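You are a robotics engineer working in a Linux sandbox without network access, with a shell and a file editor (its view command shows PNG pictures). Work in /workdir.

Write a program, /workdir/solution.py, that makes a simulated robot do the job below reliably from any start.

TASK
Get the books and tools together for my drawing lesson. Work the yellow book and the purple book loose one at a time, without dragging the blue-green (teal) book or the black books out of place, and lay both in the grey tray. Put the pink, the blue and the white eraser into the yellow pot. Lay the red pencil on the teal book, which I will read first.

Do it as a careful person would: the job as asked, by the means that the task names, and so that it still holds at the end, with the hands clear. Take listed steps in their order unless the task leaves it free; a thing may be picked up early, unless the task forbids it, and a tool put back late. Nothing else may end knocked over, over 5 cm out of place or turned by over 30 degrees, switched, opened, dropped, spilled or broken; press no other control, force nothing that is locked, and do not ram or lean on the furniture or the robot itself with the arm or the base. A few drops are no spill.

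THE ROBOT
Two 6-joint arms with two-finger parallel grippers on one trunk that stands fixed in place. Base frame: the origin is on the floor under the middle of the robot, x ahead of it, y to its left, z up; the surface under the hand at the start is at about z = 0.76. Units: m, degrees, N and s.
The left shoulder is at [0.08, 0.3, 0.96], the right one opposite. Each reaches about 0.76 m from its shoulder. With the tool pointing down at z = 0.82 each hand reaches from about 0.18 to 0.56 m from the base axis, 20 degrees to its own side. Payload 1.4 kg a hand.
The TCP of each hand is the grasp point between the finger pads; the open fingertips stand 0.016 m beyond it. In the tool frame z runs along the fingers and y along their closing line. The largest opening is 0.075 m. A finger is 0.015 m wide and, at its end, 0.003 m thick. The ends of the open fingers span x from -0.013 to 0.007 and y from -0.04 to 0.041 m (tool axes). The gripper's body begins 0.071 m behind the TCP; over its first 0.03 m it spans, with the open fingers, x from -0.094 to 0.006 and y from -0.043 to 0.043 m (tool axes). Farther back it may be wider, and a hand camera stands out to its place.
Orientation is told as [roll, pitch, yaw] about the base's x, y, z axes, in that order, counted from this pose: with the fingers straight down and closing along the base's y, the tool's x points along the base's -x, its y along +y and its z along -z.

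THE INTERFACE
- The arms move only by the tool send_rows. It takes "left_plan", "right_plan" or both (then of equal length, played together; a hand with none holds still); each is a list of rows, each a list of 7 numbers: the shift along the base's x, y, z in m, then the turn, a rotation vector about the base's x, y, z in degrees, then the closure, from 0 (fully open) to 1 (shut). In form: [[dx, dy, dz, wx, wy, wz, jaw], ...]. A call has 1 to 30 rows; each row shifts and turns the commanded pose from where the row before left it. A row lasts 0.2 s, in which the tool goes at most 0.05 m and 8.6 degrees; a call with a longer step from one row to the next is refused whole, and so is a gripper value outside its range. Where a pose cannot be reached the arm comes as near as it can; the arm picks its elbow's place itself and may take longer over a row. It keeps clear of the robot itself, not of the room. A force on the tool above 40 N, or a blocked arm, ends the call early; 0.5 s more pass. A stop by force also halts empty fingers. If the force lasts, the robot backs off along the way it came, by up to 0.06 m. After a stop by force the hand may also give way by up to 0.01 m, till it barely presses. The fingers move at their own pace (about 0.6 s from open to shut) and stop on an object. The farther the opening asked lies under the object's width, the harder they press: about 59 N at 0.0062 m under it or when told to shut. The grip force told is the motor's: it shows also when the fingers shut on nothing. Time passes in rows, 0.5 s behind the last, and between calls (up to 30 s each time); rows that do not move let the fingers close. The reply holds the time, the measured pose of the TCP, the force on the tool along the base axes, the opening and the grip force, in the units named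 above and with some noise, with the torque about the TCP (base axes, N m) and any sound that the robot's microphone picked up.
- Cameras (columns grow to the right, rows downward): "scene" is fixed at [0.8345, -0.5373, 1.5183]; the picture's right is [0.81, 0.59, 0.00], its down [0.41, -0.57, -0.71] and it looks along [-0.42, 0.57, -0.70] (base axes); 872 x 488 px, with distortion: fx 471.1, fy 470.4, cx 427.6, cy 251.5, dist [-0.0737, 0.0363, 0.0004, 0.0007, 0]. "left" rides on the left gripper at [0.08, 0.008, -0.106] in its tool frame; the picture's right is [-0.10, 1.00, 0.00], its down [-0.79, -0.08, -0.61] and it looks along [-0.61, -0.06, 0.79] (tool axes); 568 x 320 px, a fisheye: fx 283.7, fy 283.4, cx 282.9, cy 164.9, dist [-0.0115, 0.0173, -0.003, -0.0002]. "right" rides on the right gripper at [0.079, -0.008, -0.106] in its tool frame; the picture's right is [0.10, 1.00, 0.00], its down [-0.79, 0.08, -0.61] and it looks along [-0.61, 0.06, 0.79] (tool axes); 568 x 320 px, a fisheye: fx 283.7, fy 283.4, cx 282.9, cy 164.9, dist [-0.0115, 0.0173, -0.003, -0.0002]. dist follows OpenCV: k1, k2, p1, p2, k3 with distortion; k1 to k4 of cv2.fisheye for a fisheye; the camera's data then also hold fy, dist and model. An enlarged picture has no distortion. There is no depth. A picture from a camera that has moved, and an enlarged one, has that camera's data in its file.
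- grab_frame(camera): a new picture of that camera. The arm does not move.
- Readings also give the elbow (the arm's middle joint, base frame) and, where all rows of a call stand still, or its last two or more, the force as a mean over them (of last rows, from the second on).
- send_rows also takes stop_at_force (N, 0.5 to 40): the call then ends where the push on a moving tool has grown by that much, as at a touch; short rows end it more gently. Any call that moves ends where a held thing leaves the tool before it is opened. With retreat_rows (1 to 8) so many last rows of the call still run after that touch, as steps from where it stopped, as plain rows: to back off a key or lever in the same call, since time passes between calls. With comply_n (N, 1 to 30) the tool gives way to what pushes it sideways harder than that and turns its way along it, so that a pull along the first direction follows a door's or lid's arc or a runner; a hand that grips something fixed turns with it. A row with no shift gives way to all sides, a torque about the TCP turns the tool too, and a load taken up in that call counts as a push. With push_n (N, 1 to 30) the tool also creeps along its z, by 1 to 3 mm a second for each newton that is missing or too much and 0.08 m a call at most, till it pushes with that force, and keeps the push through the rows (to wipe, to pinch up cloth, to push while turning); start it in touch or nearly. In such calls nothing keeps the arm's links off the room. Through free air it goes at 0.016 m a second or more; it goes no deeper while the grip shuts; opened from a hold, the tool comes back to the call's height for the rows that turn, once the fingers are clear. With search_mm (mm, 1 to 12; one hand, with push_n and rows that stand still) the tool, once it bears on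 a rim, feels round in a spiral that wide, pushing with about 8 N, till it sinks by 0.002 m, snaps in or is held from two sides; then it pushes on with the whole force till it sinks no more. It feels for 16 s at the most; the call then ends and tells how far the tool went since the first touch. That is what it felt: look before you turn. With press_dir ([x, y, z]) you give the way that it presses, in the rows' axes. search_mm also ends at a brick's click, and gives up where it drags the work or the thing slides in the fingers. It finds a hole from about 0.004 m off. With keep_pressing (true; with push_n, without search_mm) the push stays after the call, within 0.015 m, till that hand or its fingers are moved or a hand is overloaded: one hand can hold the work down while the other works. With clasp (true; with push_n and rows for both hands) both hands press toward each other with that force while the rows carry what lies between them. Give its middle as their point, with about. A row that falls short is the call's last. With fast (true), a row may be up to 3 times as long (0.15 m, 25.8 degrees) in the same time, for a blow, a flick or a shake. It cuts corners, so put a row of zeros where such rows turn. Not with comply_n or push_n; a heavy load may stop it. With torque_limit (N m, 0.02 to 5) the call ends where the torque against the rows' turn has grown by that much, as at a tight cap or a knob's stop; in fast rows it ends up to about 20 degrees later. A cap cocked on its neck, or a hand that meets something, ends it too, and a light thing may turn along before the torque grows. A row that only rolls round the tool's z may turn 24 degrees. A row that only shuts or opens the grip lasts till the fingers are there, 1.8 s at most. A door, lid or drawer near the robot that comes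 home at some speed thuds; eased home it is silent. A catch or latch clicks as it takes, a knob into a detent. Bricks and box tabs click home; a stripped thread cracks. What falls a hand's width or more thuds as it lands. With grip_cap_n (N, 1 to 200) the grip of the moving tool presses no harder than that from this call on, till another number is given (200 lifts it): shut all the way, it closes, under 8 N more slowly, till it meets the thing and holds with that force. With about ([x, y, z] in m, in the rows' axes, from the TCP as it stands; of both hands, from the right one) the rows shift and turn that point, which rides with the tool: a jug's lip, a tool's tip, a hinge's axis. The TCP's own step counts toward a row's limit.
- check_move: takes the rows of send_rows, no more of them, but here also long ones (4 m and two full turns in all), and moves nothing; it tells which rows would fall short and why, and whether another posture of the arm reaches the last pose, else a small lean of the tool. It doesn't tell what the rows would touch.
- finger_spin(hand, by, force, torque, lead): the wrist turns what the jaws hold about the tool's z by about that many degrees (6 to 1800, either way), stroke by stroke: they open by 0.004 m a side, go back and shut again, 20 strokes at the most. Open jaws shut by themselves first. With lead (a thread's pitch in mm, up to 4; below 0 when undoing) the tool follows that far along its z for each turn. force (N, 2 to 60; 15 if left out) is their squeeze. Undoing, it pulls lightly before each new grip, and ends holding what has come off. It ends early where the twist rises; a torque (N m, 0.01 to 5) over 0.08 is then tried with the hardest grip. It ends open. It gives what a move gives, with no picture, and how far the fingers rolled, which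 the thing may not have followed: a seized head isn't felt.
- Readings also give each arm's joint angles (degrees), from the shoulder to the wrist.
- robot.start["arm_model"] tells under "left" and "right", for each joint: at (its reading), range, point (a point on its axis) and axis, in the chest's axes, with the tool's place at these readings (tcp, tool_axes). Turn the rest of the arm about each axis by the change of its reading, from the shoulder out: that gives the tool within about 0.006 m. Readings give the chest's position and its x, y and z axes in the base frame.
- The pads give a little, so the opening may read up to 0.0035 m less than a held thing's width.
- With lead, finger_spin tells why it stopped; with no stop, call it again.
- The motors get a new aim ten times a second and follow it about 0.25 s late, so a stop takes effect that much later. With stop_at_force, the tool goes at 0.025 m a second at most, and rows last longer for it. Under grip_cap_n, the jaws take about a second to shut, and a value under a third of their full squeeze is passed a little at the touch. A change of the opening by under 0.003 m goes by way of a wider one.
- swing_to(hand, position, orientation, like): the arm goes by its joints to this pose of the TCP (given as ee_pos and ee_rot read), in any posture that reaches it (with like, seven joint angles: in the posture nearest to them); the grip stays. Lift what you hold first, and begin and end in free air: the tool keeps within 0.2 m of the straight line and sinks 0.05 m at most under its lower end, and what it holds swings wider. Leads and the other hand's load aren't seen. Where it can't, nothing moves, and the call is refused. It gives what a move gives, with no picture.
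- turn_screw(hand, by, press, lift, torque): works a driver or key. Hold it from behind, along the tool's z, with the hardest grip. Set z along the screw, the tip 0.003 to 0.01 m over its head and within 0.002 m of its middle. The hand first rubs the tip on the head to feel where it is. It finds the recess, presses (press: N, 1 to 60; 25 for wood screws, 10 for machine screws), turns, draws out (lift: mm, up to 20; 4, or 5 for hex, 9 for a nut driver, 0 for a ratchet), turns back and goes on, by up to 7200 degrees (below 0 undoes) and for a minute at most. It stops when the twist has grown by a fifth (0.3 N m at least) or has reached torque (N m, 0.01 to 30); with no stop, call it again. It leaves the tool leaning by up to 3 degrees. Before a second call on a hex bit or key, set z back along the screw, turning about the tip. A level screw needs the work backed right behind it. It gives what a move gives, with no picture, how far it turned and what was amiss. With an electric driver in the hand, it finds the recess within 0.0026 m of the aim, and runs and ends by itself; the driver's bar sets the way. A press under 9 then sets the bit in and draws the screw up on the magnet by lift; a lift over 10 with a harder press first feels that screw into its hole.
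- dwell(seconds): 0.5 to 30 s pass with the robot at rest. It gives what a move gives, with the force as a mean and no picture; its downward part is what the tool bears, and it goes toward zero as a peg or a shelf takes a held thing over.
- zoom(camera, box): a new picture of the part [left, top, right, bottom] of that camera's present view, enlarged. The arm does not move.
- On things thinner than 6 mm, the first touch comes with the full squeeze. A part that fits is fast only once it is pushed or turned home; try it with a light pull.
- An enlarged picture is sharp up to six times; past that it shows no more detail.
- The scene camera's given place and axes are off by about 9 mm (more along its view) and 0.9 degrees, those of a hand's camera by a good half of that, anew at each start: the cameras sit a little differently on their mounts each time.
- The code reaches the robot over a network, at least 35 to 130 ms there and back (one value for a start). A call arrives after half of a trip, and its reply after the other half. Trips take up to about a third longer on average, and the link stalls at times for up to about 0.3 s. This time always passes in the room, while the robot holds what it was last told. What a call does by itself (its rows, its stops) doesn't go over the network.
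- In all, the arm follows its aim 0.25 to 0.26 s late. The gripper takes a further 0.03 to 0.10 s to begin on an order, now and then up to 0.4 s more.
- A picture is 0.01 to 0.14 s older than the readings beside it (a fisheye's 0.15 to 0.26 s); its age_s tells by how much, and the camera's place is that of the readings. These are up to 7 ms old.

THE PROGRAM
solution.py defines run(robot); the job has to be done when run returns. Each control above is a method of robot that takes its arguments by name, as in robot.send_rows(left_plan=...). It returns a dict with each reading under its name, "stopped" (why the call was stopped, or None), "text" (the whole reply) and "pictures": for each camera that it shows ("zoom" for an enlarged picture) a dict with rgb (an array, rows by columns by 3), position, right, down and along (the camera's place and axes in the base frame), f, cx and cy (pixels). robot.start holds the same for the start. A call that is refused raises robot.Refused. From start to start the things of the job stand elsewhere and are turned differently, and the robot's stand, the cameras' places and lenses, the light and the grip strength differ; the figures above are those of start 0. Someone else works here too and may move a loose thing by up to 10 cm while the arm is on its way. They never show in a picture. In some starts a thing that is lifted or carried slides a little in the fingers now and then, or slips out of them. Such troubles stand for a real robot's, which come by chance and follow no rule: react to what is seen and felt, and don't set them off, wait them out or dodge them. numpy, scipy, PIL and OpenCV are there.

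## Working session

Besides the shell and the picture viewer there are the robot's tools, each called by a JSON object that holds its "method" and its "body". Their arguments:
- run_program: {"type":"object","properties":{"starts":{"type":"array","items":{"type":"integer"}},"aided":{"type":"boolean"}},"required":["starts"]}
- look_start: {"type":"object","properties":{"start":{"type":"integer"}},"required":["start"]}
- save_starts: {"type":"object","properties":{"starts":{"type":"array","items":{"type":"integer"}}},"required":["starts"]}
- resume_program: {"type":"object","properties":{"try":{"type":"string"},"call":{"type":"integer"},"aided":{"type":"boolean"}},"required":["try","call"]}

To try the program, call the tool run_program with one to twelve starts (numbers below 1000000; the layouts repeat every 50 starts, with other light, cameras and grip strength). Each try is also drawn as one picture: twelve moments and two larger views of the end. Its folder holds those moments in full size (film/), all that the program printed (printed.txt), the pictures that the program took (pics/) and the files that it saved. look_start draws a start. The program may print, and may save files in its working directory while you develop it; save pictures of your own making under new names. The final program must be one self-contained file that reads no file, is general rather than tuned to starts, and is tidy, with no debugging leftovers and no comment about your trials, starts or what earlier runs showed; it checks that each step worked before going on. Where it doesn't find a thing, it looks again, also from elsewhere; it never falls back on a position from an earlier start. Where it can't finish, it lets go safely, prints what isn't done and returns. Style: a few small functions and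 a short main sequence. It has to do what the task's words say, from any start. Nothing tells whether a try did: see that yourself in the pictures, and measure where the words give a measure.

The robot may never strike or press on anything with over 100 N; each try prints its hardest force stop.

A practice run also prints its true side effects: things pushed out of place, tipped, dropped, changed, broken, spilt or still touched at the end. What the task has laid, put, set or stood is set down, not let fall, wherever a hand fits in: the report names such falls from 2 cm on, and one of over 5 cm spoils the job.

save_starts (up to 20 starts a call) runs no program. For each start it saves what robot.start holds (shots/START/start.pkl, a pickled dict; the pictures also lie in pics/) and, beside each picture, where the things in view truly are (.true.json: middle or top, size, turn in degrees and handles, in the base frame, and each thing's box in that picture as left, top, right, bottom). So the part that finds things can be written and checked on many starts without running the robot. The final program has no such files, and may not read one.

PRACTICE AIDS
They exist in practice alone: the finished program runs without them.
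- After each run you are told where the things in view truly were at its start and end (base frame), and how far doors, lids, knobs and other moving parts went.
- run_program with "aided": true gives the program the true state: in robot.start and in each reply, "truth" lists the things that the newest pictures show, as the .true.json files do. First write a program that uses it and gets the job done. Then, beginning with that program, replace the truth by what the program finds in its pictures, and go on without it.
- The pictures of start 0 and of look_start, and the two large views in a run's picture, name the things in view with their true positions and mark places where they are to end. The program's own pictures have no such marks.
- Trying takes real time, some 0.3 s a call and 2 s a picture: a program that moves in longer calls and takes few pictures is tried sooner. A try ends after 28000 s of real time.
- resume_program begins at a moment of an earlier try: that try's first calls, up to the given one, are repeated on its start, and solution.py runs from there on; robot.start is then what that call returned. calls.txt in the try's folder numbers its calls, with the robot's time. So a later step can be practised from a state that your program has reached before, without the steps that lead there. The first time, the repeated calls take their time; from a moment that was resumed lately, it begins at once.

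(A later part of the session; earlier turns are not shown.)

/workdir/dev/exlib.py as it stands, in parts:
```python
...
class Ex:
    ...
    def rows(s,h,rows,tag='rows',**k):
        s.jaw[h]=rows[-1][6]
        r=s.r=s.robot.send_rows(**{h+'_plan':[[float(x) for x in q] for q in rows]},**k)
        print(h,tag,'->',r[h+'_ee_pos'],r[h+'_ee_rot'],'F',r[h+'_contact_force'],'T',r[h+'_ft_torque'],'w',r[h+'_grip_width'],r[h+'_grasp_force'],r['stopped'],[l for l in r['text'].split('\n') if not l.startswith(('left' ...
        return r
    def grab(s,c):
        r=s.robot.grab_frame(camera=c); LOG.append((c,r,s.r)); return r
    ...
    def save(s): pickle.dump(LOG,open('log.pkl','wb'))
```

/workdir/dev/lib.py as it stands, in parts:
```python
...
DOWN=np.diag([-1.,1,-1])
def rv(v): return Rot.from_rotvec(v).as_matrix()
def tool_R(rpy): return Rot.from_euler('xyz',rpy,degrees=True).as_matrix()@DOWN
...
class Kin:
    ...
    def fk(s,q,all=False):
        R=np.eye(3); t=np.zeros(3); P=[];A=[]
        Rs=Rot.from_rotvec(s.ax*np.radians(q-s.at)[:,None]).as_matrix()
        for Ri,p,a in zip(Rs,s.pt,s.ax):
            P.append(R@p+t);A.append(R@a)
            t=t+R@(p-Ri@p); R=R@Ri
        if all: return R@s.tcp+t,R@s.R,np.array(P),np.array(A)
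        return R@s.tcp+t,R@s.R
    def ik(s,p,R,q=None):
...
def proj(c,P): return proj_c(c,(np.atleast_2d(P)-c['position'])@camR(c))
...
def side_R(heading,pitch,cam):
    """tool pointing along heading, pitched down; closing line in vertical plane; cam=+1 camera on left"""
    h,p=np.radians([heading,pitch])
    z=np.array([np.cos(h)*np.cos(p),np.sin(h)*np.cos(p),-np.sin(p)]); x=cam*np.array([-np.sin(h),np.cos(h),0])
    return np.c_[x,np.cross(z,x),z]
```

View /workdir/view/m1.png

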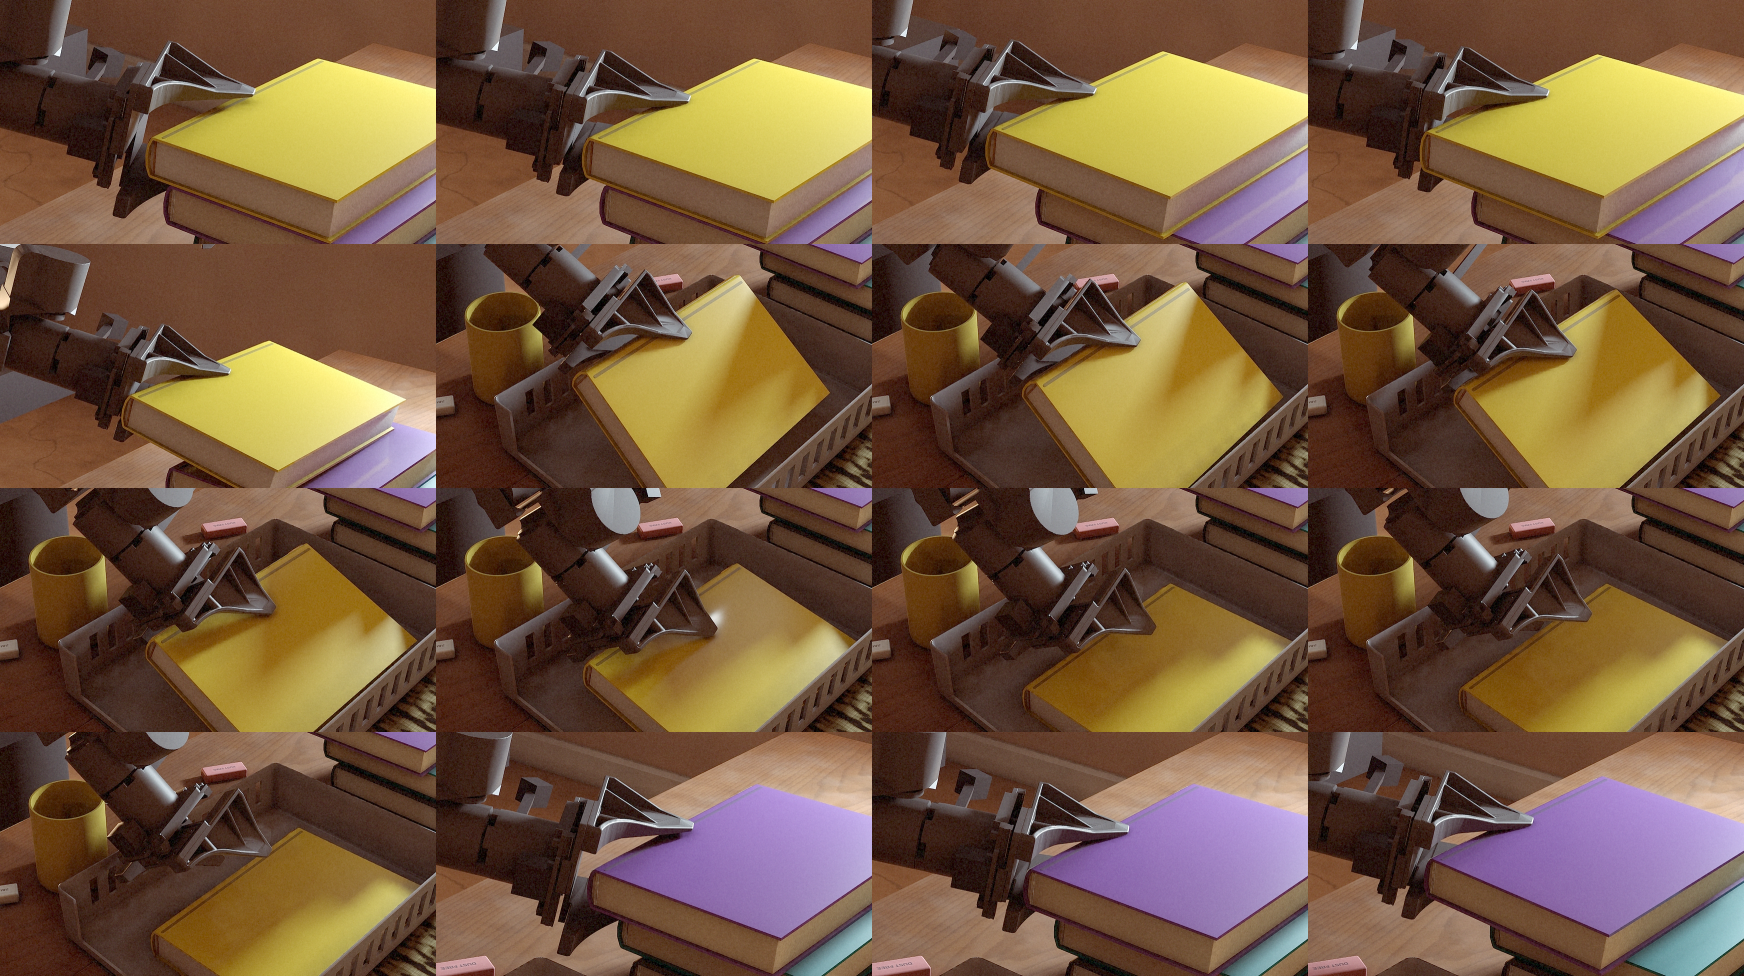

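```bash
cd /workdir
sed -n 20,30p runs/006_start5/calls.txt; cat > dev/ex4.py <<'E'
def Rz(a): return rv([0,0,np.radians(a)])
def Ry(a): return rv([0,np.radians(a),0])
UP=np.array([0,0,1.])
def run(robot):
    e=Ex(robot); h='right'; e.jaw[h]=1
    def truth():
        T=e.grab('scene')['truth']
        print('   q',e.r['right_joint angles'],e.r['t'],[(t['centre'],t['foot_top_z']) for t in T if t['name']=='book' and t['size'][2]>0.23][:1]); return T
    try:
        truth()
        for i in range(5):
            e.rows(h,[[0,0,0.01,0,0,0,1]]*4); truth()
        e.r=robot.dwell(seconds=3); print(e.r['right_ee_pos'],e.r['right_mean force'],e.r['stopped'])
        e.rows(h,[[0,0,-0.005,0,0,0,1]]*4); truth()
        e.rows(h,[[0,0,0.005,0,0,0,1]]*4); truth()
        e.rows(h,[[0.005,-0.02,0,0,0,0,1]]*16); truth()
        e.rows(h,[[0,0.002,0,0,0,0,1]]*6); truth()
        e.rows(h,[[0,0.0005,0,0,0,0,1]]*6); truth()
        e.rows(h,[[0,0,0,0,3,0,1]]*6); truth()
        e.rows(h,[[0,0,0,0,0,0,1]]*1); truth()
        e.rows(h,[[0,0,0,0,0,0,1]]*3); truth()
    finally: e.save()
E
cat dev/lib.py dev/exlib.py dev/ex4.py > solution.py
```

```text
20 25.2 s grab_frame
21 26.9 s send_rows
22 28.1 s send_rows
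23 29.3 s send_rows
24 29.4 s zoom
25 31.5 s send_rows
26 31.6 s zoom
27 31.7 s grab_frame
28 31.8 s grab_frame
29 36.2 s send_rows
30 36.3 s grab_frame
```

{"method": "resume_program", "body": {"try": "006_start5", "call": 23, "aided": true}}

```text
start 5: the program ran to its end; ended at 57 s after 29 calls; force stops 0; side effects: book is still touched; picture: runs/007_start5/film.png
truly, at the start (base frame, m): book middle [0.57, 0.222, 0.913], turned 5.0 degrees; drawing tray middle [0.62, -0.1, 0.792], turned 0.0 degrees; book middle [0.59, 0.222, 0.879], turned 5.0 degrees; big eraser middle [0.401, 0.081, 0.766], turned -119.0 degrees; pencil pot middle [0.42, -0.198, 0.81], turned -105.0 degrees; eraser middle [0.4, -0.285, 0.766], turned 59.0 degrees; small eraser middle [0.31, -0.244, 0.765], turned -22.0 degrees; two B pencil middle [0.32, -0.045, 0.764], turned 72.0 degrees; book middle [0.61, 0.23, 0.845], turned 5.0 degrees; book middle [0.63, 0.226, 0.811], turned 5.0 degrees; book middle [0.63, 0.23, 0.777], turned 5.0 degrees; hard pencil middle [0.65, -0.35, 0.764], turned -8.0 degrees; soft pencil middle [0.645, -0.385, 0.764], turned 3.0 degrees; shavings drawer middle [0.716, -0.515, 0.781], slid to 0.0 (shut 0.0, open 0.05); sharpener crank middle [0.72, -0.584, 0.819], turned to 0.0 degrees (shut 0.0, open 360.0)
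truly, at the end (base frame, m): book middle [0.57, -0.13, 0.859], turned -164.0 degrees; drawing tray middle [0.62, -0.1, 0.792], turned 0.0 degrees; book middle [0.59, 0.222, 0.879], turned 9.0 degrees; big eraser middle [0.401, 0.081, 0.766], turned -119.0 degrees; pencil pot middle [0.42, -0.198, 0.81], turned -105.0 degrees; eraser middle [0.4, -0.285, 0.766], turned 59.0 degrees; small eraser middle [0.31, -0.244, 0.765], turned -22.0 degrees; two B pencil middle [0.32, -0.045, 0.764], turned 72.0 degrees; book middle [0.61, 0.23, 0.845], turned 7.0 degrees; hard pencil middle [0.65, -0.35, 0.764], turned -8.0 degrees; soft pencil middle [0.645, -0.385, 0.764], turned 3.0 degrees; colour pencil middle [0.85, -0.25, 0.764], turned -2.0 degrees; colour pencil middle [0.84, -0.285, 0.764], turned 1.0 degrees; book middle [0.63, 0.226, 0.811], turned 8.0 degrees; book middle [0.63, 0.23, 0.777], turned 8.0 degrees
truly, parts that move: shavings drawer slides from 0 (shut) to 50 (open) mm: 0 at the start, 0 to 0 on the way, 0 at the end; sharpener crank turns from 0 (shut) to 360 (open) degrees: 0 at the start, 0 to 0 on the way, 0 at the end
[67.6, -3.2, -65.2] F [-0.9, 0.0, -1.5] T [0.53, -0.18, -0.04] w 0.0339 55.0 stopped in row 4 (right hand): the arm was blocked; the commanded pose is now the measured one ['stops so far: 1', 'stopped in row 4 (right hand): the arm was blocked; the commanded pose is now the measured one']
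   q [53.5, 39.6, 0.0, 81.3, -5.5, 117.6, 98.9] 37.7 [([0.54, 0.198, 0.962], [0.896, 1.028])]
[0.4781, 0.2, 0.9918] [-0.09, 0.2, -1.04] None
right rows -> [0.4794, 0.2012, 0.9856] [69.1, -2.2, -65.4] F [-0.8, -0.4, 0.3] T [0.55, -0.16, 0.0] w 0.0339 54.9 None ['stops so far: 1']
   q [53.4, 40.3, 0.0, 83.1, -9.8, 117.6, 99.1] 42.9 [([0.542, 0.2, 0.958], [0.896, 1.019])]
right rows -> [0.4799, 0.2014, 0.9889] [68.6, -2.4, -65.4] F [-1.8, -3.1, -3.9] T [0.72, -0.33, -0.03] w 0.0339 55.0 None ['stops so far: 1']
   q [53.4, 40.2, 0.0, 81.9, -7.9, 117.5, 99.2] 44.4 [([0.542, 0.2, 0.959], [0.896, 1.022])]
right rows -> [0.5153, -0.1358, 0.8978] [48.0, -0.6, -66.4] F [0.1, 0.2, -1.7] T [0.34, 0.01, -0.11] w 0.0342 55.1 stopped in row 16 (right hand): the arm was blocked; the commanded pose is now the measured one ['stops so far: 2', 'stopped in row 16 (right hand): the arm was blocked; the commanded pose is now the measured one']
   q [11.8, 19.6, 0.0, 120.3, -7.4, 81.7, 81.6] 48.9 [([0.566, -0.143, 0.854], [0.764, 0.945])]
right rows -> [0.515, -0.1317, 0.8977] [48.0, -0.4, -67.2] F [-5.2, -3.9, -1.0] T [0.43, 0.04, -0.01] w 0.0342 54.9 None ['stops so far: 2']
   q [12.7, 19.7, 0.0, 120.3, -7.5, 82.8, 82.8] 50.8 [([0.566, -0.14, 0.854], [0.764, 0.944])]
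right rows -> [0.5152, -0.1293, 0.898] [48.0, -0.7, -67.3] F [-4.6, -4.7, -0.8] T [0.4, 0.02, -0.03] w 0.0342 55.4 None ['stops so far: 2']
   q [13.2, 19.7, 0.0, 120.3, -7.7, 83.4, 83.1] 52.8 [([0.566, -0.138, 0.854], [0.764, 0.945])]
right rows -> [0.529, -0.1223, 0.9127] [36.4, 5.4, -68.1] F [1.0, 0.5, -3.4] T [0.48, -0.33, -0.24] w 0.0342 55.4 None ['stops so far: 2']
   q [12.6, 25.1, 0.0, 101.3, 18.0, 80.2, 85.6] 54.7 [([0.57, -0.13, 0.859], [0.764, 0.954])]
right rows -> [0.5289, -0.1219, 0.9126] [36.4, 5.4, -68.1] F [-3.3, -1.8, -1.5] T [0.47, -0.34, -0.2] w 0.0342 54.6 None ['stops so far: 2']
   q [12.6, 25.2, 0.0, 101.2, 18.0, 80.2, 85.6] 55.6 [([0.57, -0.13, 0.859], [0.764, 0.954])]
right rows -> [0.5288, -0.1219, 0.9126] [36.4, 5.4, -68.1] F [-3.0, -0.9, -2.6] T [0.48, -0.33, -0.15] w 0.0342 55.2 None ['stops so far: 2']
   q [12.6, 25.2, 0.0, 101.2, 18.0, 80.1, 85.6] 57.0 [([0.57, -0.13, 0.859], [0.764, 0.954])]
```

```bash
cd /workdir; head -11 runs/007_start5/printed.txt | cut -c1-200
```

```text
   q [54.0, 54.8, 0.0, 91.8, -50.9, 118.4, 96.3] 29.3 [([0.548, 0.21, 0.914], [0.896, 0.932])]
right rows -> [0.484, 0.2079, 0.9346] [82.4, 3.2, -65.6] F [2.1, 4.5, -5.2] T [0.55, -0.55, 0.01] w 0.0349 55.4 None []
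   q [53.7, 51.4, 0.0, 91.7, -44.5, 118.6, 97.4] 31.0 [([0.55, 0.208, 0.92], [0.896, 0.943])]
right rows -> [0.4819, 0.2046, 0.9492] [78.8, 2.2, -65.7] F [1.2, 0.7, -6.8] T [0.71, -0.31, -0.02] w 0.0346 54.6 None []
   q [53.6, 47.0, 0.0, 91.6, -35.9, 118.3, 98.3] 32.6 [([0.547, 0.204, 0.929], [0.896, 0.963])]
right rows -> [0.4805, 0.2029, 0.964] [75.3, 0.1, -65.6] F [-0.1, 0.1, -8.1] T [0.65, -0.12, -0.1] w 0.0346 54.9 None []
   q [53.6, 43.6, 0.0, 89.6, -26.5, 118.1, 98.2] 34.1 [([0.545, 0.202, 0.94], [0.896, 0.984])]
right rows -> [0.48, 0.201, 0.9798] [71.8, -2.0, -65.4] F [-0.6, -0.5, -8.6] T [0.55, 0.05, -0.07] w 0.0342 54.9 None []
   q [53.5, 41.0, 0.0, 86.1, -16.4, 117.9, 97.9] 35.7 [([0.543, 0.2, 0.951], [0.896, 1.007])]
right rows -> [0.4781, 0.1999, 0.992] [67.6, -3.2, -65.2] F [-0.9, 0.0, -1.5] T [0.53, -0.18, -0.04] w 0.0339 55.0 stopped in row 4 (right hand): the arm was blocked; the commanded pose is now the mea
   q [53.5, 39.6, 0.0, 81.3, -5.5, 117.6, 98.9] 37.7 [([0.54, 0.198, 0.962], [0.896, 1.028])]
```

```bash
cd /workdir; cat > dev/fitk.py <<'E'
import sys; sys.path.insert(0,'dev')
from lib import *; import pickle
np.set_printoptions(precision=2,suppress=True,linewidth=200)
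d=pickle.load(open('shots/5/start.pkl','rb')); K=Kin(d['arm_model']['right'])
D=[(0,[54.0,54.8,91.8,-50.9,118.4,96.3],[-3.5,-2.6,1.0,0.2,-0.69,-0.11]),
(.04,[53.7,51.4,91.7,-44.5,118.6,97.4],[2.1,4.5,-5.2,0.55,-0.55,0.01]),
(.08,[53.6,47.0,91.6,-35.9,118.3,98.3],[1.2,0.7,-6.8,0.71,-0.31,-0.02]),
(.12,[53.6,43.6,89.6,-26.5,118.1,98.2],[-0.1,0.1,-8.1,0.65,-0.12,-0.1]),
(.16,[53.5,41.0,86.1,-16.4,117.9,97.9],[-0.6,-0.5,-8.6,0.55,0.05,-0.07]),
(.20,[53.5,39.6,81.3,-5.5,117.6,98.9],[0]*6)]
R=tool_R([82.5,2.5,-64.6])
for dz,q,F in D:
    qc,e=K.ik(np.array([0.483,0.211,0.911+dz]),R,q); p,_,P,A=K.fk(np.array(q),True)
    J=np.vstack([np.cross(A,p-P).T,A.T]); tau=J.T@F
    print(dz,np.array(q)-qc,tau,tau/np.radians(np.array(q)-qc))
q=[11.8,19.6,120.3,-7.4,81.7,81.6]; qc,e=K.ik(np.array([0.558,-0.12,0.992]),tool_R([67.6,-3.2,-65.2]),q); print(q-qc)
E
python3 dev/fitk.py
```

```text
0 [ 0.26 -0.18  0.66 -3.26  0.66 -0.19] [ 0.58 -1.05 -0.2  -0.73  0.11 -0.08] [126.39 342.11 -17.31  12.79   9.38  23.06]
0.04 [-0.04  2.08  0.62 -2.58  0.86  0.91] [ 0.85  2.44  0.56  0.33 -0.39  0.05] [-1354.99    66.99    52.05    -7.25   -25.74     3.28]
0.08 [-0.14  2.6   1.99 -0.37  0.56  1.81] [-0.33  3.56  2.02  0.79 -0.04  0.23] [ 138.86   78.32   58.14 -123.53   -3.83    7.21]
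0.12 [-0.14  3.27  2.89  2.07  0.36  1.71] [-0.01  4.55  3.07  1.29 -0.1   0.2 ] [  3.22  79.71  60.8   35.73 -16.66   6.84]
0.16 [-0.23  3.75  3.78  4.7   0.16  1.41] [ 0.02  5.01  3.68  1.61 -0.19  0.15] [ -5.07  76.51  55.7   19.62 -66.55   6.03]
0.2 [-0.24  4.27  5.17  7.49 -0.14  2.41] [0. 0. 0. 0. 0. 0.] [-0.  0.  0.  0. -0.  0.]
[-0.07  2.66  3.45 13.6   2.43 -0.47]
```

```bash
cd /workdir; cat > dev/exlib2.py <<'E'
import pickle
np.set_printoptions(precision=3,suppress=True,linewidth=200)
LOG=[]
def Rz(a): return rv([0,0,np.radians(a)])
def Ry(a): return rv([0,np.radians(a),0])
UP=np.array([0,0,1.])
jw=lambda w:float(np.clip(1-w/0.075,0,1))
class Ex:
    def __init__(s,robot):
        s.robot=robot; s.r=robot.start; s.jaw={'left':0,'right':0}
        s.scene=robot.start['pictures'].get('scene') or robot.grab_frame(camera='scene')['pictures']['scene']
        s.cmd={h:s.pose(h) for h in s.jaw}; s.K={h:Kin(robot.start['arm_model'][h]) for h in s.jaw}
    def pose(s,h): return np.array(s.r[h+'_ee_pos']),tool_R(s.r[h+'_ee_rot'])
    def q(s,h): return np.delete(s.r[h+'_joint angles'],2)
    def move(s,h,p,R,jaw=None,v=0.035,wv=7,**k):
        if jaw is not None: s.jaw[h]=jaw
        jaw=s.jaw[h]
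        p0,R0=s.cmd[h]; d=np.array(p)-p0; w=Rot.from_matrix(R@R0.T).as_rotvec(degrees=True)
        n=min(30,int(max(np.linalg.norm(d)/v,np.linalg.norm(w)/wv))+1)
        return s.rows(h,[[*(d/n),*(w/n),jaw]]*n,**k)
    def rows(s,h,rows,**k):
        s.jaw[h]=rows[-1][6]
        r=s.r=s.robot.send_rows(**{h+'_plan':[[float(x) for x in q] for q in rows]},**k)
        p,R=s.cmd[h]
        for q in rows: p=p+q[:3]; R=rv(np.radians(q[3:6]))@R
        s.cmd[h]=p,R; pm,Rm=s.pose(h); q=s.q(h); qc,_=s.K[h].ik(p,R,q); _,_,P,A=s.K[h].fk(q,True)
        tau=np.vstack([np.cross(A,pm-P).T,A.T]).T@np.r_[r[h+'_contact_force'],r[h+'_ft_torque']]
        print(h[0],pm,'pit %.1f'%np.degrees(np.arcsin(-Rm[2,2])),'err %.3f %.1f'%(np.linalg.norm(p-pm),np.degrees(Rot.from_matrix(R@Rm.T).magnitude())),'dq',np.round(q-qc,1),'tau',np.round(tau,1),'F',r[h+'_contact_force'],'w',r[h+'_grip_width'],(r['stopped'] or '')[:60],[l[:100] for l in r['text'].split('\n') if not l.startswith(('left','right','chest','t:','stop'))] or '')
        if r['stopped']: s.cmd[h]=pm,Rm
        return r
    def grab(s,c):
        r=s.robot.grab_frame(camera=c); LOG.append((c,r,s.r)); return r
    def zoom(s,c,P,half):
        cam=s.scene if c=='scene' else s.grab(c)['pictures'][c]
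        u,v=proj(cam,P)[0]; H,W=cam['rgb'].shape[:2]
        r=s.robot.zoom(camera=c,box=[int(x) for x in np.clip([u-half*1.78,v-half,u+half*1.78,v+half],0,[W,H,W,H])]); LOG.append(('zoom',r,s.r)); return r
    def save(s): pickle.dump(LOG,open('log.pkl','wb'))
E
cat > dev/ex5.py <<'E'
def run(robot):
    e=Ex(robot); h='left'
    print('press down')
    e.move(h,[0.38,0.5,0.9],DOWN,1); e.move(h,[0.5,0.5,0.85],DOWN,1); e.move(h,[0.5,0.5,0.775],DOWN,1,v=0.01)
    for i in range(12):
        if e.rows(h,[[0,0,-0.005,0,0,0,1]]*3)['stopped']: break
    e.move(h,[0.5,0.5,0.9],DOWN,1); e.move(h,[0.22,0.55,0.99],tool_R([0,0,50]))
    h='right'
    e.move('right',[0.36,-0.3,1.0],DOWN); e.move('right',[0.42,-0.1,1.03],side_R(25,25,1),1)
    e.move(h,[0.6,0.2,0.98],side_R(40,20,1)); e.move(h,[0.6,0.2,0.935],side_R(40,20,1))
    print('press stack')
    for i in range(12):
        if e.rows(h,[[0,0,-0.005,0,0,0,1]]*3)['stopped']: break
    e.move(h,[0.6,0.2,0.98],side_R(40,20,1))
E
cat dev/lib.py dev/exlib2.py dev/ex5.py > solution.py
```

```text
(no output)
```

{"method": "run_program", "body": {"starts": [5], "aided": true}}

```text
start 5: the program ran to its end; ended at 37 s after 24 calls; force stops 0; side effects: none; picture: runs/008_start5/film.png
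truly, at the start (base frame, m): book middle [0.57, 0.222, 0.913], turned 5.0 degrees; drawing tray middle [0.62, -0.1, 0.792], turned 0.0 degrees; book middle [0.59, 0.222, 0.879], turned 5.0 degrees; big eraser middle [0.401, 0.081, 0.766], turned -119.0 degrees; pencil pot middle [0.42, -0.198, 0.81], turned -105.0 degrees; eraser middle [0.4, -0.285, 0.766], turned 59.0 degrees; small eraser middle [0.31, -0.244, 0.765], turned -22.0 degrees; two B pencil middle [0.32, -0.045, 0.764], turned 72.0 degrees; book middle [0.61, 0.23, 0.845], turned 5.0 degrees; book middle [0.63, 0.226, 0.811], turned 5.0 degrees; book middle [0.63, 0.23, 0.777], turned 5.0 degrees; hard pencil middle [0.65, -0.35, 0.764], turned -8.0 degrees; soft pencil middle [0.645, -0.385, 0.764], turned 3.0 degrees; shavings drawer middle [0.716, -0.515, 0.781], slid to 0.0 (shut 0.0, open 0.05); sharpener crank middle [0.72, -0.584, 0.819], turned to 0.0 degrees (shut 0.0, open 360.0)
truly, at the end (base frame, m): book middle [0.571, 0.223, 0.913], turned 5.0 degrees; drawing tray middle [0.62, -0.1, 0.792], turned 0.0 degrees; book middle [0.591, 0.223, 0.879], turned 5.0 degrees; big eraser middle [0.401, 0.081, 0.766], turned -119.0 degrees; pencil pot middle [0.42, -0.198, 0.81], turned -105.0 degrees; eraser middle [0.4, -0.285, 0.766], turned 59.0 degrees; small eraser middle [0.31, -0.244, 0.765], turned -22.0 degrees; two B pencil middle [0.32, -0.045, 0.764], turned 72.0 degrees; book middle [0.61, 0.23, 0.845], turned 4.0 degrees; book middle [0.63, 0.226, 0.811], turned 5.0 degrees; book middle [0.63, 0.23, 0.777], turned 5.0 degrees; long ruler middle [0.888, 0.16, 0.761], turned 88.0 degrees; art brush middle [0.95, 0.13, 0.765], turned -87.0 degrees
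truly, parts that move: shavings drawer slides from 0 (shut) to 50 (open) mm: 0 at the start, 0 to 0 on the way, 0 at the end; sharpener crank turns from 0 (shut) to 360 (open) degrees: 0 at the start, 0 to 0 on the way, 0 at the end; lamp switch turns from -10 (shut) to 10 (open) degrees: 10 at the start, 10 to 10 on the way, 10 at the end; lamp head turns from -25 (shut) to 20 (open) degrees: 0 at the start, 0 to 0 on the way, 0 at the end
, 20.8] w 0.0  
l [0.495 0.503 0.771] pit 89.4 err 0.086 0.7 dq [ -0.4 -10.5   1.5   9.1   0.5  -0. ] tau [ -0.2 -10.5  -3.3   3.    0.3   0.1] F [-7.2, -2.9, 26.2] w 0.0  
l [0.495 0.503 0.77 ] pit 89.3 err 0.101 0.8 dq [ -0.3 -11.9   1.1  11.2   0.6   0.1] tau [ -0.4 -12.7  -4.8   2.5   0.4  -0. ] F [-4.6, -1.1, 29.9] w 0.0  
l [0.487 0.501 0.779] pit 87.1 err 0.124 3.0 dq [ -0.3 -14.1   1.   15.9   0.9   0.2] tau [-0.   0.   0.5  0.8  0.   0. ] F [-2.4, -1.0, 1.2] w 0.0 stopped in row 3 (left hand): the arm was blocked (hand on s 
l [0.507 0.507 0.837] pit 87.2 err 0.064 2.8 dq [-0.3 10.5 -7.1 -1.1  0.5  0.1] tau [-0.4  0.3  0.2  0.1  0.2  0. ] F [-1.9, 0.0, -0.7] w 0.0  
l [0.22  0.556 0.923] pit 89.5 err 0.067 0.5 dq [ -0.3   1.8  12.8 -14.8   0.5  -0.3] tau [ 0.1 -0.2 -1.7 -1.4 -0.  -0. ] F [3.6, 4.9, 0.0] w 0.0  
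r [ 0.359 -0.302  0.996] pit 89.2 err 0.004 0.8 dq [-0.2  0.4  0.4 -0.1  0.4 -0.2] tau [-0.1  0.7  0.2 -0.5  0.1 -0.1] F [1.4, -0.5, -2.4] w 0.0749  
r [ 0.421 -0.101  1.031] pit 25.3 err 0.002 0.4 dq [-0.4  0.1 -0.7  1.  -0.5 -0.4] tau [-0.6 -0.6 -1.1 -0.4  0.2  0. ] F [1.8, -0.9, 2.2] w 0.0  
r [0.603 0.196 0.987] pit 19.4 err 0.009 1.0 dq [-0.3 -0.8  0.3 -0.1  0.4  0.3] tau [ 0.4 -0.5  1.5  1.3 -0.6 -0.2] F [-13.0, -11.1, -0.1] w 0.0  
r [0.604 0.199 0.955] pit 18.5 err 0.020 1.7 dq [-0.2 -1.2 -0.8  0.5  0.4  0.4] tau [-0.3 -1.7 -0.8 -0.3 -0.   0.1] F [-1.9, -2.2, 2.5] w 0.0  
press stack
r [0.605 0.2   0.956] pit 16.6 err 0.036 3.5 dq [-0.2 -1.9 -1.4 -0.1  0.2  0.4] tau [-0.1 -3.  -1.5 -0.5 -0.1  0.1] F [-2.8, -2.7, 4.7] w 0.0  
r [0.607 0.203 0.959] pit 14.1 err 0.055 5.9 dq [-0.1 -2.7 -1.8 -1.4  0.   0.6] tau [-1.  -3.6 -2.6 -1.   0.3  0.2] F [4.0, 1.8, 5.7] w 0.0  
r [0.608 0.205 0.961] pit 11.9 err 0.072 8.1 dq [-0.1 -3.6 -1.8 -2.7 -0.3  0.8] tau [-0.7 -4.7 -2.6 -0.9 -0.   0.2] F [-1.3, -2.6, 7.4] w 0.0  
r [0.61  0.207 0.964] pit 9.5 err 0.090 10.6 dq [-0.2 -4.4 -1.8 -4.3 -0.5  1.3] tau [-0.7 -6.6 -3.6 -1.4 -0.2  0.4] F [-3.3, -4.4, 10.1] w 0.0  
r [0.612 0.209 0.966] pit 7.0 err 0.107 13.1 dq [-0.1 -4.9 -2.4 -5.6 -0.6  1.5] tau [-0.1 -7.2 -3.4 -1.3 -0.4  0.3] F [-8.4, -7.9, 11.1] w 0.0  
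r [0.615 0.21  0.98 ] pit 2.8 err 0.136 17.3 dq [-0.2 -5.9 -2.8 -8.3 -0.7  2. ] tau [-0.1 -0.3 -0.2 -0.2 -0.   0. ] F [-0.4, -0.6, 0.2] w 0.0 stopped in row 3 (right hand): the arm was blocked (hand on  
r [0.601 0.198 0.958] pit 22.7 err 0.022 2.7 dq [-0.2  1.9 -1.1  1.9 -0.1 -0.1] tau [ 0.4  1.   1.7  1.2 -0.4 -0.2] F [-7.7, -6.3, -1.4] w 0.0
```

```bash
cd /workdir; head -10 runs/008_start5/printed.txt | cut -c1-200
```

```text
press down
l [0.379 0.501 0.903] pit 89.3 err 0.003 0.7 dq [-0.  -0.7  0.5 -0.3  0.4  0.2] tau [-0.1  0.9  2.3  1.6 -0.   0.2] F [-6.1, -3.8, -1.5] w 0.0  
l [0.503 0.505 0.857] pit 87.2 err 0.009 2.8 dq [-0.4 -4.2  6.7 -2.7  0.2 -0.3] tau [-0.2  0.4  1.1  1.6  0.1  0.1] F [-7.2, -2.8, 0.2] w 0.0  
l [0.494 0.502 0.777] pit 89.8 err 0.006 0.2 dq [-0.4 -2.2  4.  -1.8  0.2 -0.4] tau [ 0.1 -1.7 -1.7 -1.  -0.  -0.1] F [4.4, 1.8, 2.0] w 0.0  
l [0.494 0.502 0.776] pit 89.6 err 0.017 0.4 dq [-0.4 -3.7  3.7 -0.3  0.2 -0.4] tau [-0.1 -3.8 -3.3 -1.8  0.1 -0.2] F [7.5, 3.8, 4.9] w 0.0  
l [0.494 0.502 0.775] pit 89.7 err 0.031 0.3 dq [-0.4 -4.8  2.6  1.9  0.3 -0.3] tau [-0.  -4.3 -1.9  0.5  0.1 -0. ] F [-0.2, 0.0, 9.6] w 0.0  
l [0.494 0.502 0.774] pit 89.7 err 0.044 0.3 dq [-0.4 -6.   2.   3.8  0.3 -0.3] tau [-0.4 -5.1 -1.9  1.2  0.2 -0. ] F [-2.2, 0.0, 12.4] w 0.0  
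l [0.494 0.503 0.773] pit 89.6 err 0.058 0.4 dq [-0.4 -7.7  2.1  5.4  0.3 -0.3] tau [-0.1 -5.8 -0.9  3.   0.2  0.1] F [-8.5, -3.6, 16.6] w 0.0  
l [0.494 0.503 0.772] pit 89.5 err 0.072 0.6 dq [-0.4 -9.3  2.1  6.9  0.4 -0.1] tau [-0.2 -7.8 -1.9  3.   0.2  0.1] F [-8.1, -3.2, 20.8] w 0.0  
l [0.495 0.503 0.771] pit 89.4 err 0.086 0.7 dq [ -0.4 -10.5   1.5   9.1   0.5  -0. ] tau [ -0.2 -10.5  -3.3   3.    0.3   0.1] F [-7.2, -2.9, 26.2] w 0.0  
```

```bash
cd /workdir
sed -i "s/s.K={h:Kin(robot.start\['arm_model'\]\[h\]) for h in s.jaw}/s.K={h:Kin(robot.start.get('arm_model',ARM)[h]) for h in s.jaw}/" dev/exlib2.py; python3 -c "
import pickle; print('ARM=',pickle.load(open('shots/5/start.pkl','rb'))['arm_model'])" >> dev/exlib2.py
cat > dev/ex6.py <<'E'
def run(robot):
    e=Ex(robot); h='right'
    def truth():
        T=e.grab('scene')['truth']
        print('   ',[(t['centre'],t['foot_top_z']) for t in T if t['name']=='book' and t['size'][2]>0.23][:1]); return T
    e.rows(h,[[0]*6+[0.15]]); e.cmd[h]=e.pose(h); e.rows(h,[[0]*6+[1]])
    print(robot.check_move(right_plan=[[0,0,0.01,0,0,0,1],[0.5,0,0,0,0,0,1]]))
    G=side_R(20,0,1); F=np.array([0.625,0.216,0.896])
    def pose(b,dz,dp):
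        M=Rz(5)@Ry(b); return F+M@[-0.14,0,0.017]+dz*UP, Rz(5)@Ry(b-dp)@G
    for b,dz,dp in((20,0.03,3),(35,.04,4),(50,.04,4),(50,.06,6),(50,.08,8),(50,.1,10),(50,.12,10),(50,.13,10)):
        if e.move(h,*pose(b,dz,dp),v=0.015,wv=4)['stopped']: return
        truth()
    for r in([-0.01,-0.01,0,0,0,0,1],[0,-0.02,0,0,0,0,1],[0.01,-0.02,0,0,0,0,1],[0.005,-0.02,0,0,0,0,1],[0,0,0,0,-2.5,0,1],[0,0,0,0,-2.5,0,1],[0,0,0,0,-2.5,0,1],[0,0,0,0,-2.5,0,1],[0,0,0,0,-2.5,0,1]):
        if e.rows(h,[r]*4)['stopped']: return
    truth()
E
cat dev/lib.py dev/exlib2.py dev/ex6.py > solution.py
```

```text
(no output)
```

{"method": "resume_program", "body": {"try": "006_start5", "call": 23, "aided": true}}

```text
start 5: the program ran to its end; ended at 50 s after 25 calls; force stops 0; side effects: book is still touched; picture: runs/009_start5/film.png
truly, at the start (base frame, m): book middle [0.57, 0.222, 0.913], turned 5.0 degrees; drawing tray middle [0.62, -0.1, 0.792], turned 0.0 degrees; book middle [0.59, 0.222, 0.879], turned 5.0 degrees; big eraser middle [0.401, 0.081, 0.766], turned -119.0 degrees; pencil pot middle [0.42, -0.198, 0.81], turned -105.0 degrees; eraser middle [0.4, -0.285, 0.766], turned 59.0 degrees; small eraser middle [0.31, -0.244, 0.765], turned -22.0 degrees; two B pencil middle [0.32, -0.045, 0.764], turned 72.0 degrees; book middle [0.61, 0.23, 0.845], turned 5.0 degrees; book middle [0.63, 0.226, 0.811], turned 5.0 degrees; book middle [0.63, 0.23, 0.777], turned 5.0 degrees; hard pencil middle [0.65, -0.35, 0.764], turned -8.0 degrees; soft pencil middle [0.645, -0.385, 0.764], turned 3.0 degrees; shavings drawer middle [0.716, -0.515, 0.781], slid to 0.0 (shut 0.0, open 0.05); sharpener crank middle [0.72, -0.584, 0.819], turned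 to 0.0 degrees (shut 0.0, open 360.0)
truly, at the end (base frame, m): book middle [0.528, -0.115, 0.857], turned -167.0 degrees; drawing tray middle [0.62, -0.1, 0.792], turned 0.0 degrees; book middle [0.59, 0.222, 0.879], turned -17.0 degrees; big eraser middle [0.401, 0.081, 0.766], turned -119.0 degrees; pencil pot middle [0.42, -0.198, 0.81], turned -105.0 degrees; eraser middle [0.4, -0.285, 0.766], turned 59.0 degrees; small eraser middle [0.31, -0.244, 0.765], turned -22.0 degrees; book middle [0.61, 0.23, 0.845], turned -20.0 degrees; hard pencil middle [0.65, -0.35, 0.764], turned -8.0 degrees; soft pencil middle [0.645, -0.385, 0.764], turned 3.0 degrees; instrument drawer middle [0.497, 0.15, 0.659], slid to 0.0 (shut 0.0, open 0.32); book middle [0.63, 0.226, 0.811], turned -30.0 degrees; book middle [0.63, 0.23, 0.777], turned 7.0 degrees; colour pencil middle [0.85, -0.25, 0.764], turned -2.0 degrees; colour pencil middle [0.84, -0.285, 0.764], turned 1.0 degrees; pencil drawer middle [0.497, 0.557, 0.659], slid to 0.0 (shut 0.0, open 0.32)
truly, parts that move: shavings drawer slides from 0 (shut) to 50 (open) mm: 0 at the start, 0 to 0 on the way, 0 at the end; sharpener crank turns from 0 (shut) to 360 (open) degrees: 0 at the start, 0 to 0 on the way, 0 at the end; instrument drawer slides from 0 (shut) to 320 (open) mm: 0 at the start, 0 to 0 on the way, 0 at the end; pencil drawer slides from 0 (shut) to 320 (open) mm: 0 at the start, 0 to 0 on the way, 0 at the end
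, 0.761], 'size': [0.31, 0.032, 0.002], 'yaw': 88.0, 'tilt': 0, 'foot_top_z': [0.76, 0.762]}], 'pictures': {}}
r [0.5   0.205 0.963] pit 18.1 err 0.027 2.5 dq [-0.4  2.2  0.8 -0.9 -1.3  2. ] tau [ 0.7  2.   2.   0.5 -0.2  0.3] F [-4.0, -3.0, -4.5] w 0.0346  
    [([0.56, 0.206, 0.936], [0.896, 0.975])]
r [0.522 0.202 1.001] pit 32.5 err 0.029 3.6 dq [-0.5  1.4  1.1  1.1 -1.   1.5] tau [-0.9  3.4  3.9  2.1  0.1 -0. ] F [-6.2, -8.5, -6.8] w 0.0342  
    [([0.575, 0.203, 0.957], [0.896, 1.018])]
r [0.536 0.203 1.016] pit 39.5 err 0.041 4.3 dq [ 1.1  5.8 -5.1 -1.6  3.5 -1.7] tau [-0.1  1.1  1.1  0.9 -0.1  0.1] F [-4.1, -4.5, -3.0] w 0.0342  
    [([0.584, 0.204, 0.965], [0.896, 1.033])]
r [0.534 0.202 1.019] pit 39.8 err 0.058 2.9 dq [  1.    9.5 -10.5   2.3   2.7  -1.5] tau [-0.4  2.7  1.4  0.2 -0.1  0.3] F [1.1, 0.4, -4.7] w 0.0342  
    [([0.583, 0.202, 0.966], [0.896, 1.036])]
r [0.534 0.203 1.019] pit 39.8 err 0.077 2.1 dq [  0.8  11.  -10.6   2.6   1.7  -0.6] tau [-0.1  2.2  1.2  0.3 -0.2  0.3] F [0.2, 0.1, -4.1] w 0.0339  
    [([0.583, 0.202, 0.966], [0.896, 1.036])]
r [0.534 0.202 1.02 ] pit 39.5 err 0.095 3.1 dq [  0.7  12.7 -11.5   3.5   1.   -0.6] tau [-0.6  3.3  1.9  0.4 -0.1  0.3] F [1.6, 0.4, -5.5] w 0.0339  
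    [([0.582, 0.202, 0.967], [0.896, 1.038])]
r [0.534 0.202 1.02 ] pit 39.5 err 0.115 3.1 dq [  0.7  14.4 -11.5   2.4   1.   -0.7] tau [-0.1  3.7  1.9  0.2 -0.3  0.4] F [2.5, 2.4, -6.0] w 0.0339  
    [([0.582, 0.202, 0.967], [0.896, 1.038])]
r [0.534 0.202 1.021] pit 39.5 err 0.125 3.1 dq [  0.7  15.1 -11.4   1.8   1.   -0.7] tau [-0.8  4.   2.1  0.4 -0.1  0.4] F [2.7, 1.3, -6.4] w 0.0339  
    [([0.582, 0.202, 0.967], [0.896, 1.039])]
r [0.49  0.158 1.022] pit 40.4 err 0.124 4.1 dq [  0.7  -7.8  35.9 -23.5   1.   -0.9] tau [-0.3  1.8 -1.5 -2.  -0.2  0.7] F [9.8, 9.9, -1.9] w 0.0339  
r [0.481 0.083 1.022] pit 41.7 err 0.125 5.2 dq [  1.3  -7.1  34.8 -23.1   0.5  -1.2] tau [ 0.2  2.5 -0.  -0.7 -0.2  0.5] F [6.3, 6.1, -3.8] w 0.0339  
r [0.518 0.004 1.02 ] pit 42.4 err 0.128 5.6 dq [  0.8  -6.5  33.8 -22.   -0.6  -1.1] tau [ 0.9  2.5  0.6 -0.2 -0.4  0.4] F [4.6, 4.9, -4.1] w 0.0339  
r [ 0.531 -0.094  0.986] pit 49.4 err 0.164 12.4 dq [ -0.2  -4.8  33.8 -17.    3.3  -2.4] tau [0.6 4.3 2.9 1.  0.2 0. ] F [2.3, 2.4, -8.0] w 0.0339  
r [ 0.496 -0.108  0.916] pit 56.0 err 0.243 27.6 dq [-0.7  2.1 30.  -4.4  3.2 -3. ] tau [-1.1  2.8  2.7  1.  -0.1  0.4] F [-1.5, -2.7, -6.6] w 0.0339 stopped in row 4 (right hand): the arm was blocked; the comm
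```

```bash
cd /workdir; cat $(ls -d runs/* | tail -1)/printed.txt | cut -c1-700 | head -12
```

```text
r [0.482 0.21  0.91 ] pit 6.9 err 0.012 2.1 dq [-0.1  0.5 -0.   1.8 -0.1  0.1] tau [ 0.6 -0.5 -0.  -0.2 -0.  -0. ] F [-2.0, -0.9, 0.9] w 0.0637  
r [0.484 0.211 0.921] pit 4.9 err 0.012 2.3 dq [-0.  -0.  -0.5 -1.7  0.2  0.1] tau [ 0.5 -1.2 -0.8 -0.8  0.1 -0.1] F [-1.5, -0.3, 1.1] w 0.0358  
{'stopped': None, 'text': 'right hand would fall short: row 2 (row 2: the arm is stretched; short by 0.332 m and 0.0 degrees; no clear posture reaches the last pose from here)', 'right hand would fall short': 'row 2 (row 2: the arm is stretched; short by 0.332 m and 0.0 degrees; no clear posture reaches the last pose from here)', 'truth': [{'name': 'book', 'centre': [0.548, 0.21, 0.913], 'size': [0.034, 0.16, 0.236], 'yaw': 180.0, 'tilt': 90, 'foot_top_z': [0.896, 0.931]}, {'name': 'drawing tray', 'centre': [0.62, -0.1, 0.792], 'size': [0.255, 0.345, 0.065], 'yaw': 0.0, 'tilt': 0, 'foot_top_z': [0.76, 0.825]}, {'name': 'book', 'centre': [0.59, 0.222, 0.879], 'size': [0.034, 0.16, 0.236], 'ya
r [0.5   0.205 0.963] pit 18.1 err 0.027 2.5 dq [-0.4  2.2  0.8 -0.9 -1.3  2. ] tau [ 0.7  2.   2.   0.5 -0.2  0.3] F [-4.0, -3.0, -4.5] w 0.0346  
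    [([0.56, 0.206, 0.936], [0.896, 0.975])]
r [0.522 0.202 1.001] pit 32.5 err 0.029 3.6 dq [-0.5  1.4  1.1  1.1 -1.   1.5] tau [-0.9  3.4  3.9  2.1  0.1 -0. ] F [-6.2, -8.5, -6.8] w 0.0342  
    [([0.575, 0.203, 0.957], [0.896, 1.018])]
r [0.536 0.203 1.016] pit 39.5 err 0.041 4.3 dq [ 1.1  5.8 -5.1 -1.6  3.5 -1.7] tau [-0.1  1.1  1.1  0.9 -0.1  0.1] F [-4.1, -4.5, -3.0] w 0.0342  
    [([0.584, 0.204, 0.965], [0.896, 1.033])]
r [0.534 0.202 1.019] pit 39.8 err 0.058 2.9 dq [  1.    9.5 -10.5   2.3   2.7  -1.5] tau [-0.4  2.7  1.4  0.2 -0.1  0.3] F [1.1, 0.4, -4.7] w 0.0342  
    [([0.583, 0.202, 0.966], [0.896, 1.036])]
r [0.534 0.203 1.019] pit 39.8 err 0.077 2.1 dq [  0.8  11.  -10.6   2.6   1.7  -0.6] tau [-0.1  2.2  1.2  0.3 -0.2  0.3] F [0.2, 0.1, -4.1] w 0.0339  
```

```bash
cd /workdir; python3 - <<'E'
s=open('dev/exlib2.py').read()
s=s.replace("""[l[:100] for l in r['text'].split('\\n') if not l.startswith(('left','right','chest','t:','stop'))] or ''""","""[l[:200] for l in r['text'].split('\\n') if not l.startswith(('left_','right_','chest','t:','stop')) and 'allow' not in l] or ''""")
open('dev/exlib2.py','w').write(s)
E
cat > dev/ex7.py <<'E'
def run(robot):
    e=Ex(robot); h='left'
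    def truth():
        T=e.grab('scene')['truth']
        print('   ',[(t['centre'],t['foot_top_z']) for t in T if t['name']=='book' and t['size'][2]>0.23][:1]); return T
    e.move(h,[0.3,0.3,0.99],DOWN); e.move(h,[0.42,0.22,1.0],side_R(25,35,1),jw(0.065))
    n=5;E=np.array([0.57,0.222,0.913])-0.08*Rz(n)[:,0]; G=side_R(20,0,1)
    def pose(E,n,ph,d):
        F=Rz(n)@Ry(ph); R=F@G; return E+d*F[:,0]-0.016*R[:,2],R
    e.move(h,*pose(E,n,15,-0.03)); e.move(h,*pose(E,n,13,0.016),v=0.012); e.rows(h,[[0]*6+[1]])
    E2=E-0.035*Rz(n)[:,0]
    e.move(h,*pose(E2+0.015*UP,n,13,0.016),v=0.01); e.move(h,*pose(E2,n,13,0.016),jw(0.065),v=0.01)
    e.move(h,*pose(E2,n,13,0.042),v=0.01); e.rows(h,[[0]*6+[1]]); truth()
    KK=np.array([80,70,60,10,10,10.])
    def ff(p,R,W):
        K=e.K[h]; q,err=K.ik(p,R,e.q(h)); _,_,P,A=K.fk(q,True); com=p+R@G.T@[0.06,0,0]
        tau=np.cross(A,com-P)@[0,0,-W]; print('  des',p,round(err,4),'dq',np.degrees(tau/KK).round(1))
        return K.fk(q-np.degrees(tau/KK))
    for dz,ph,W in((0.06,30,3),(0.10,40,5),(0.125,40,7),(0.135,40,9),(0.15,40,9),(0.17,40,9),(0.15,40,9),(0.135,40,9),(0.135,30,9),(0.135,20,9),(0.12,20,9)):
        if e.move(h,*ff(*pose(E2+dz*UP,n,ph,0.04),W),v=0.015,wv=4)['stopped']: return
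        truth()
    e.rows(h,[[0.01,0.0,0.04,0,0,0,1]]*20)
E
cat dev/lib.py dev/exlib2.py dev/ex7.py > solution.py
```

```text
(no output)
```

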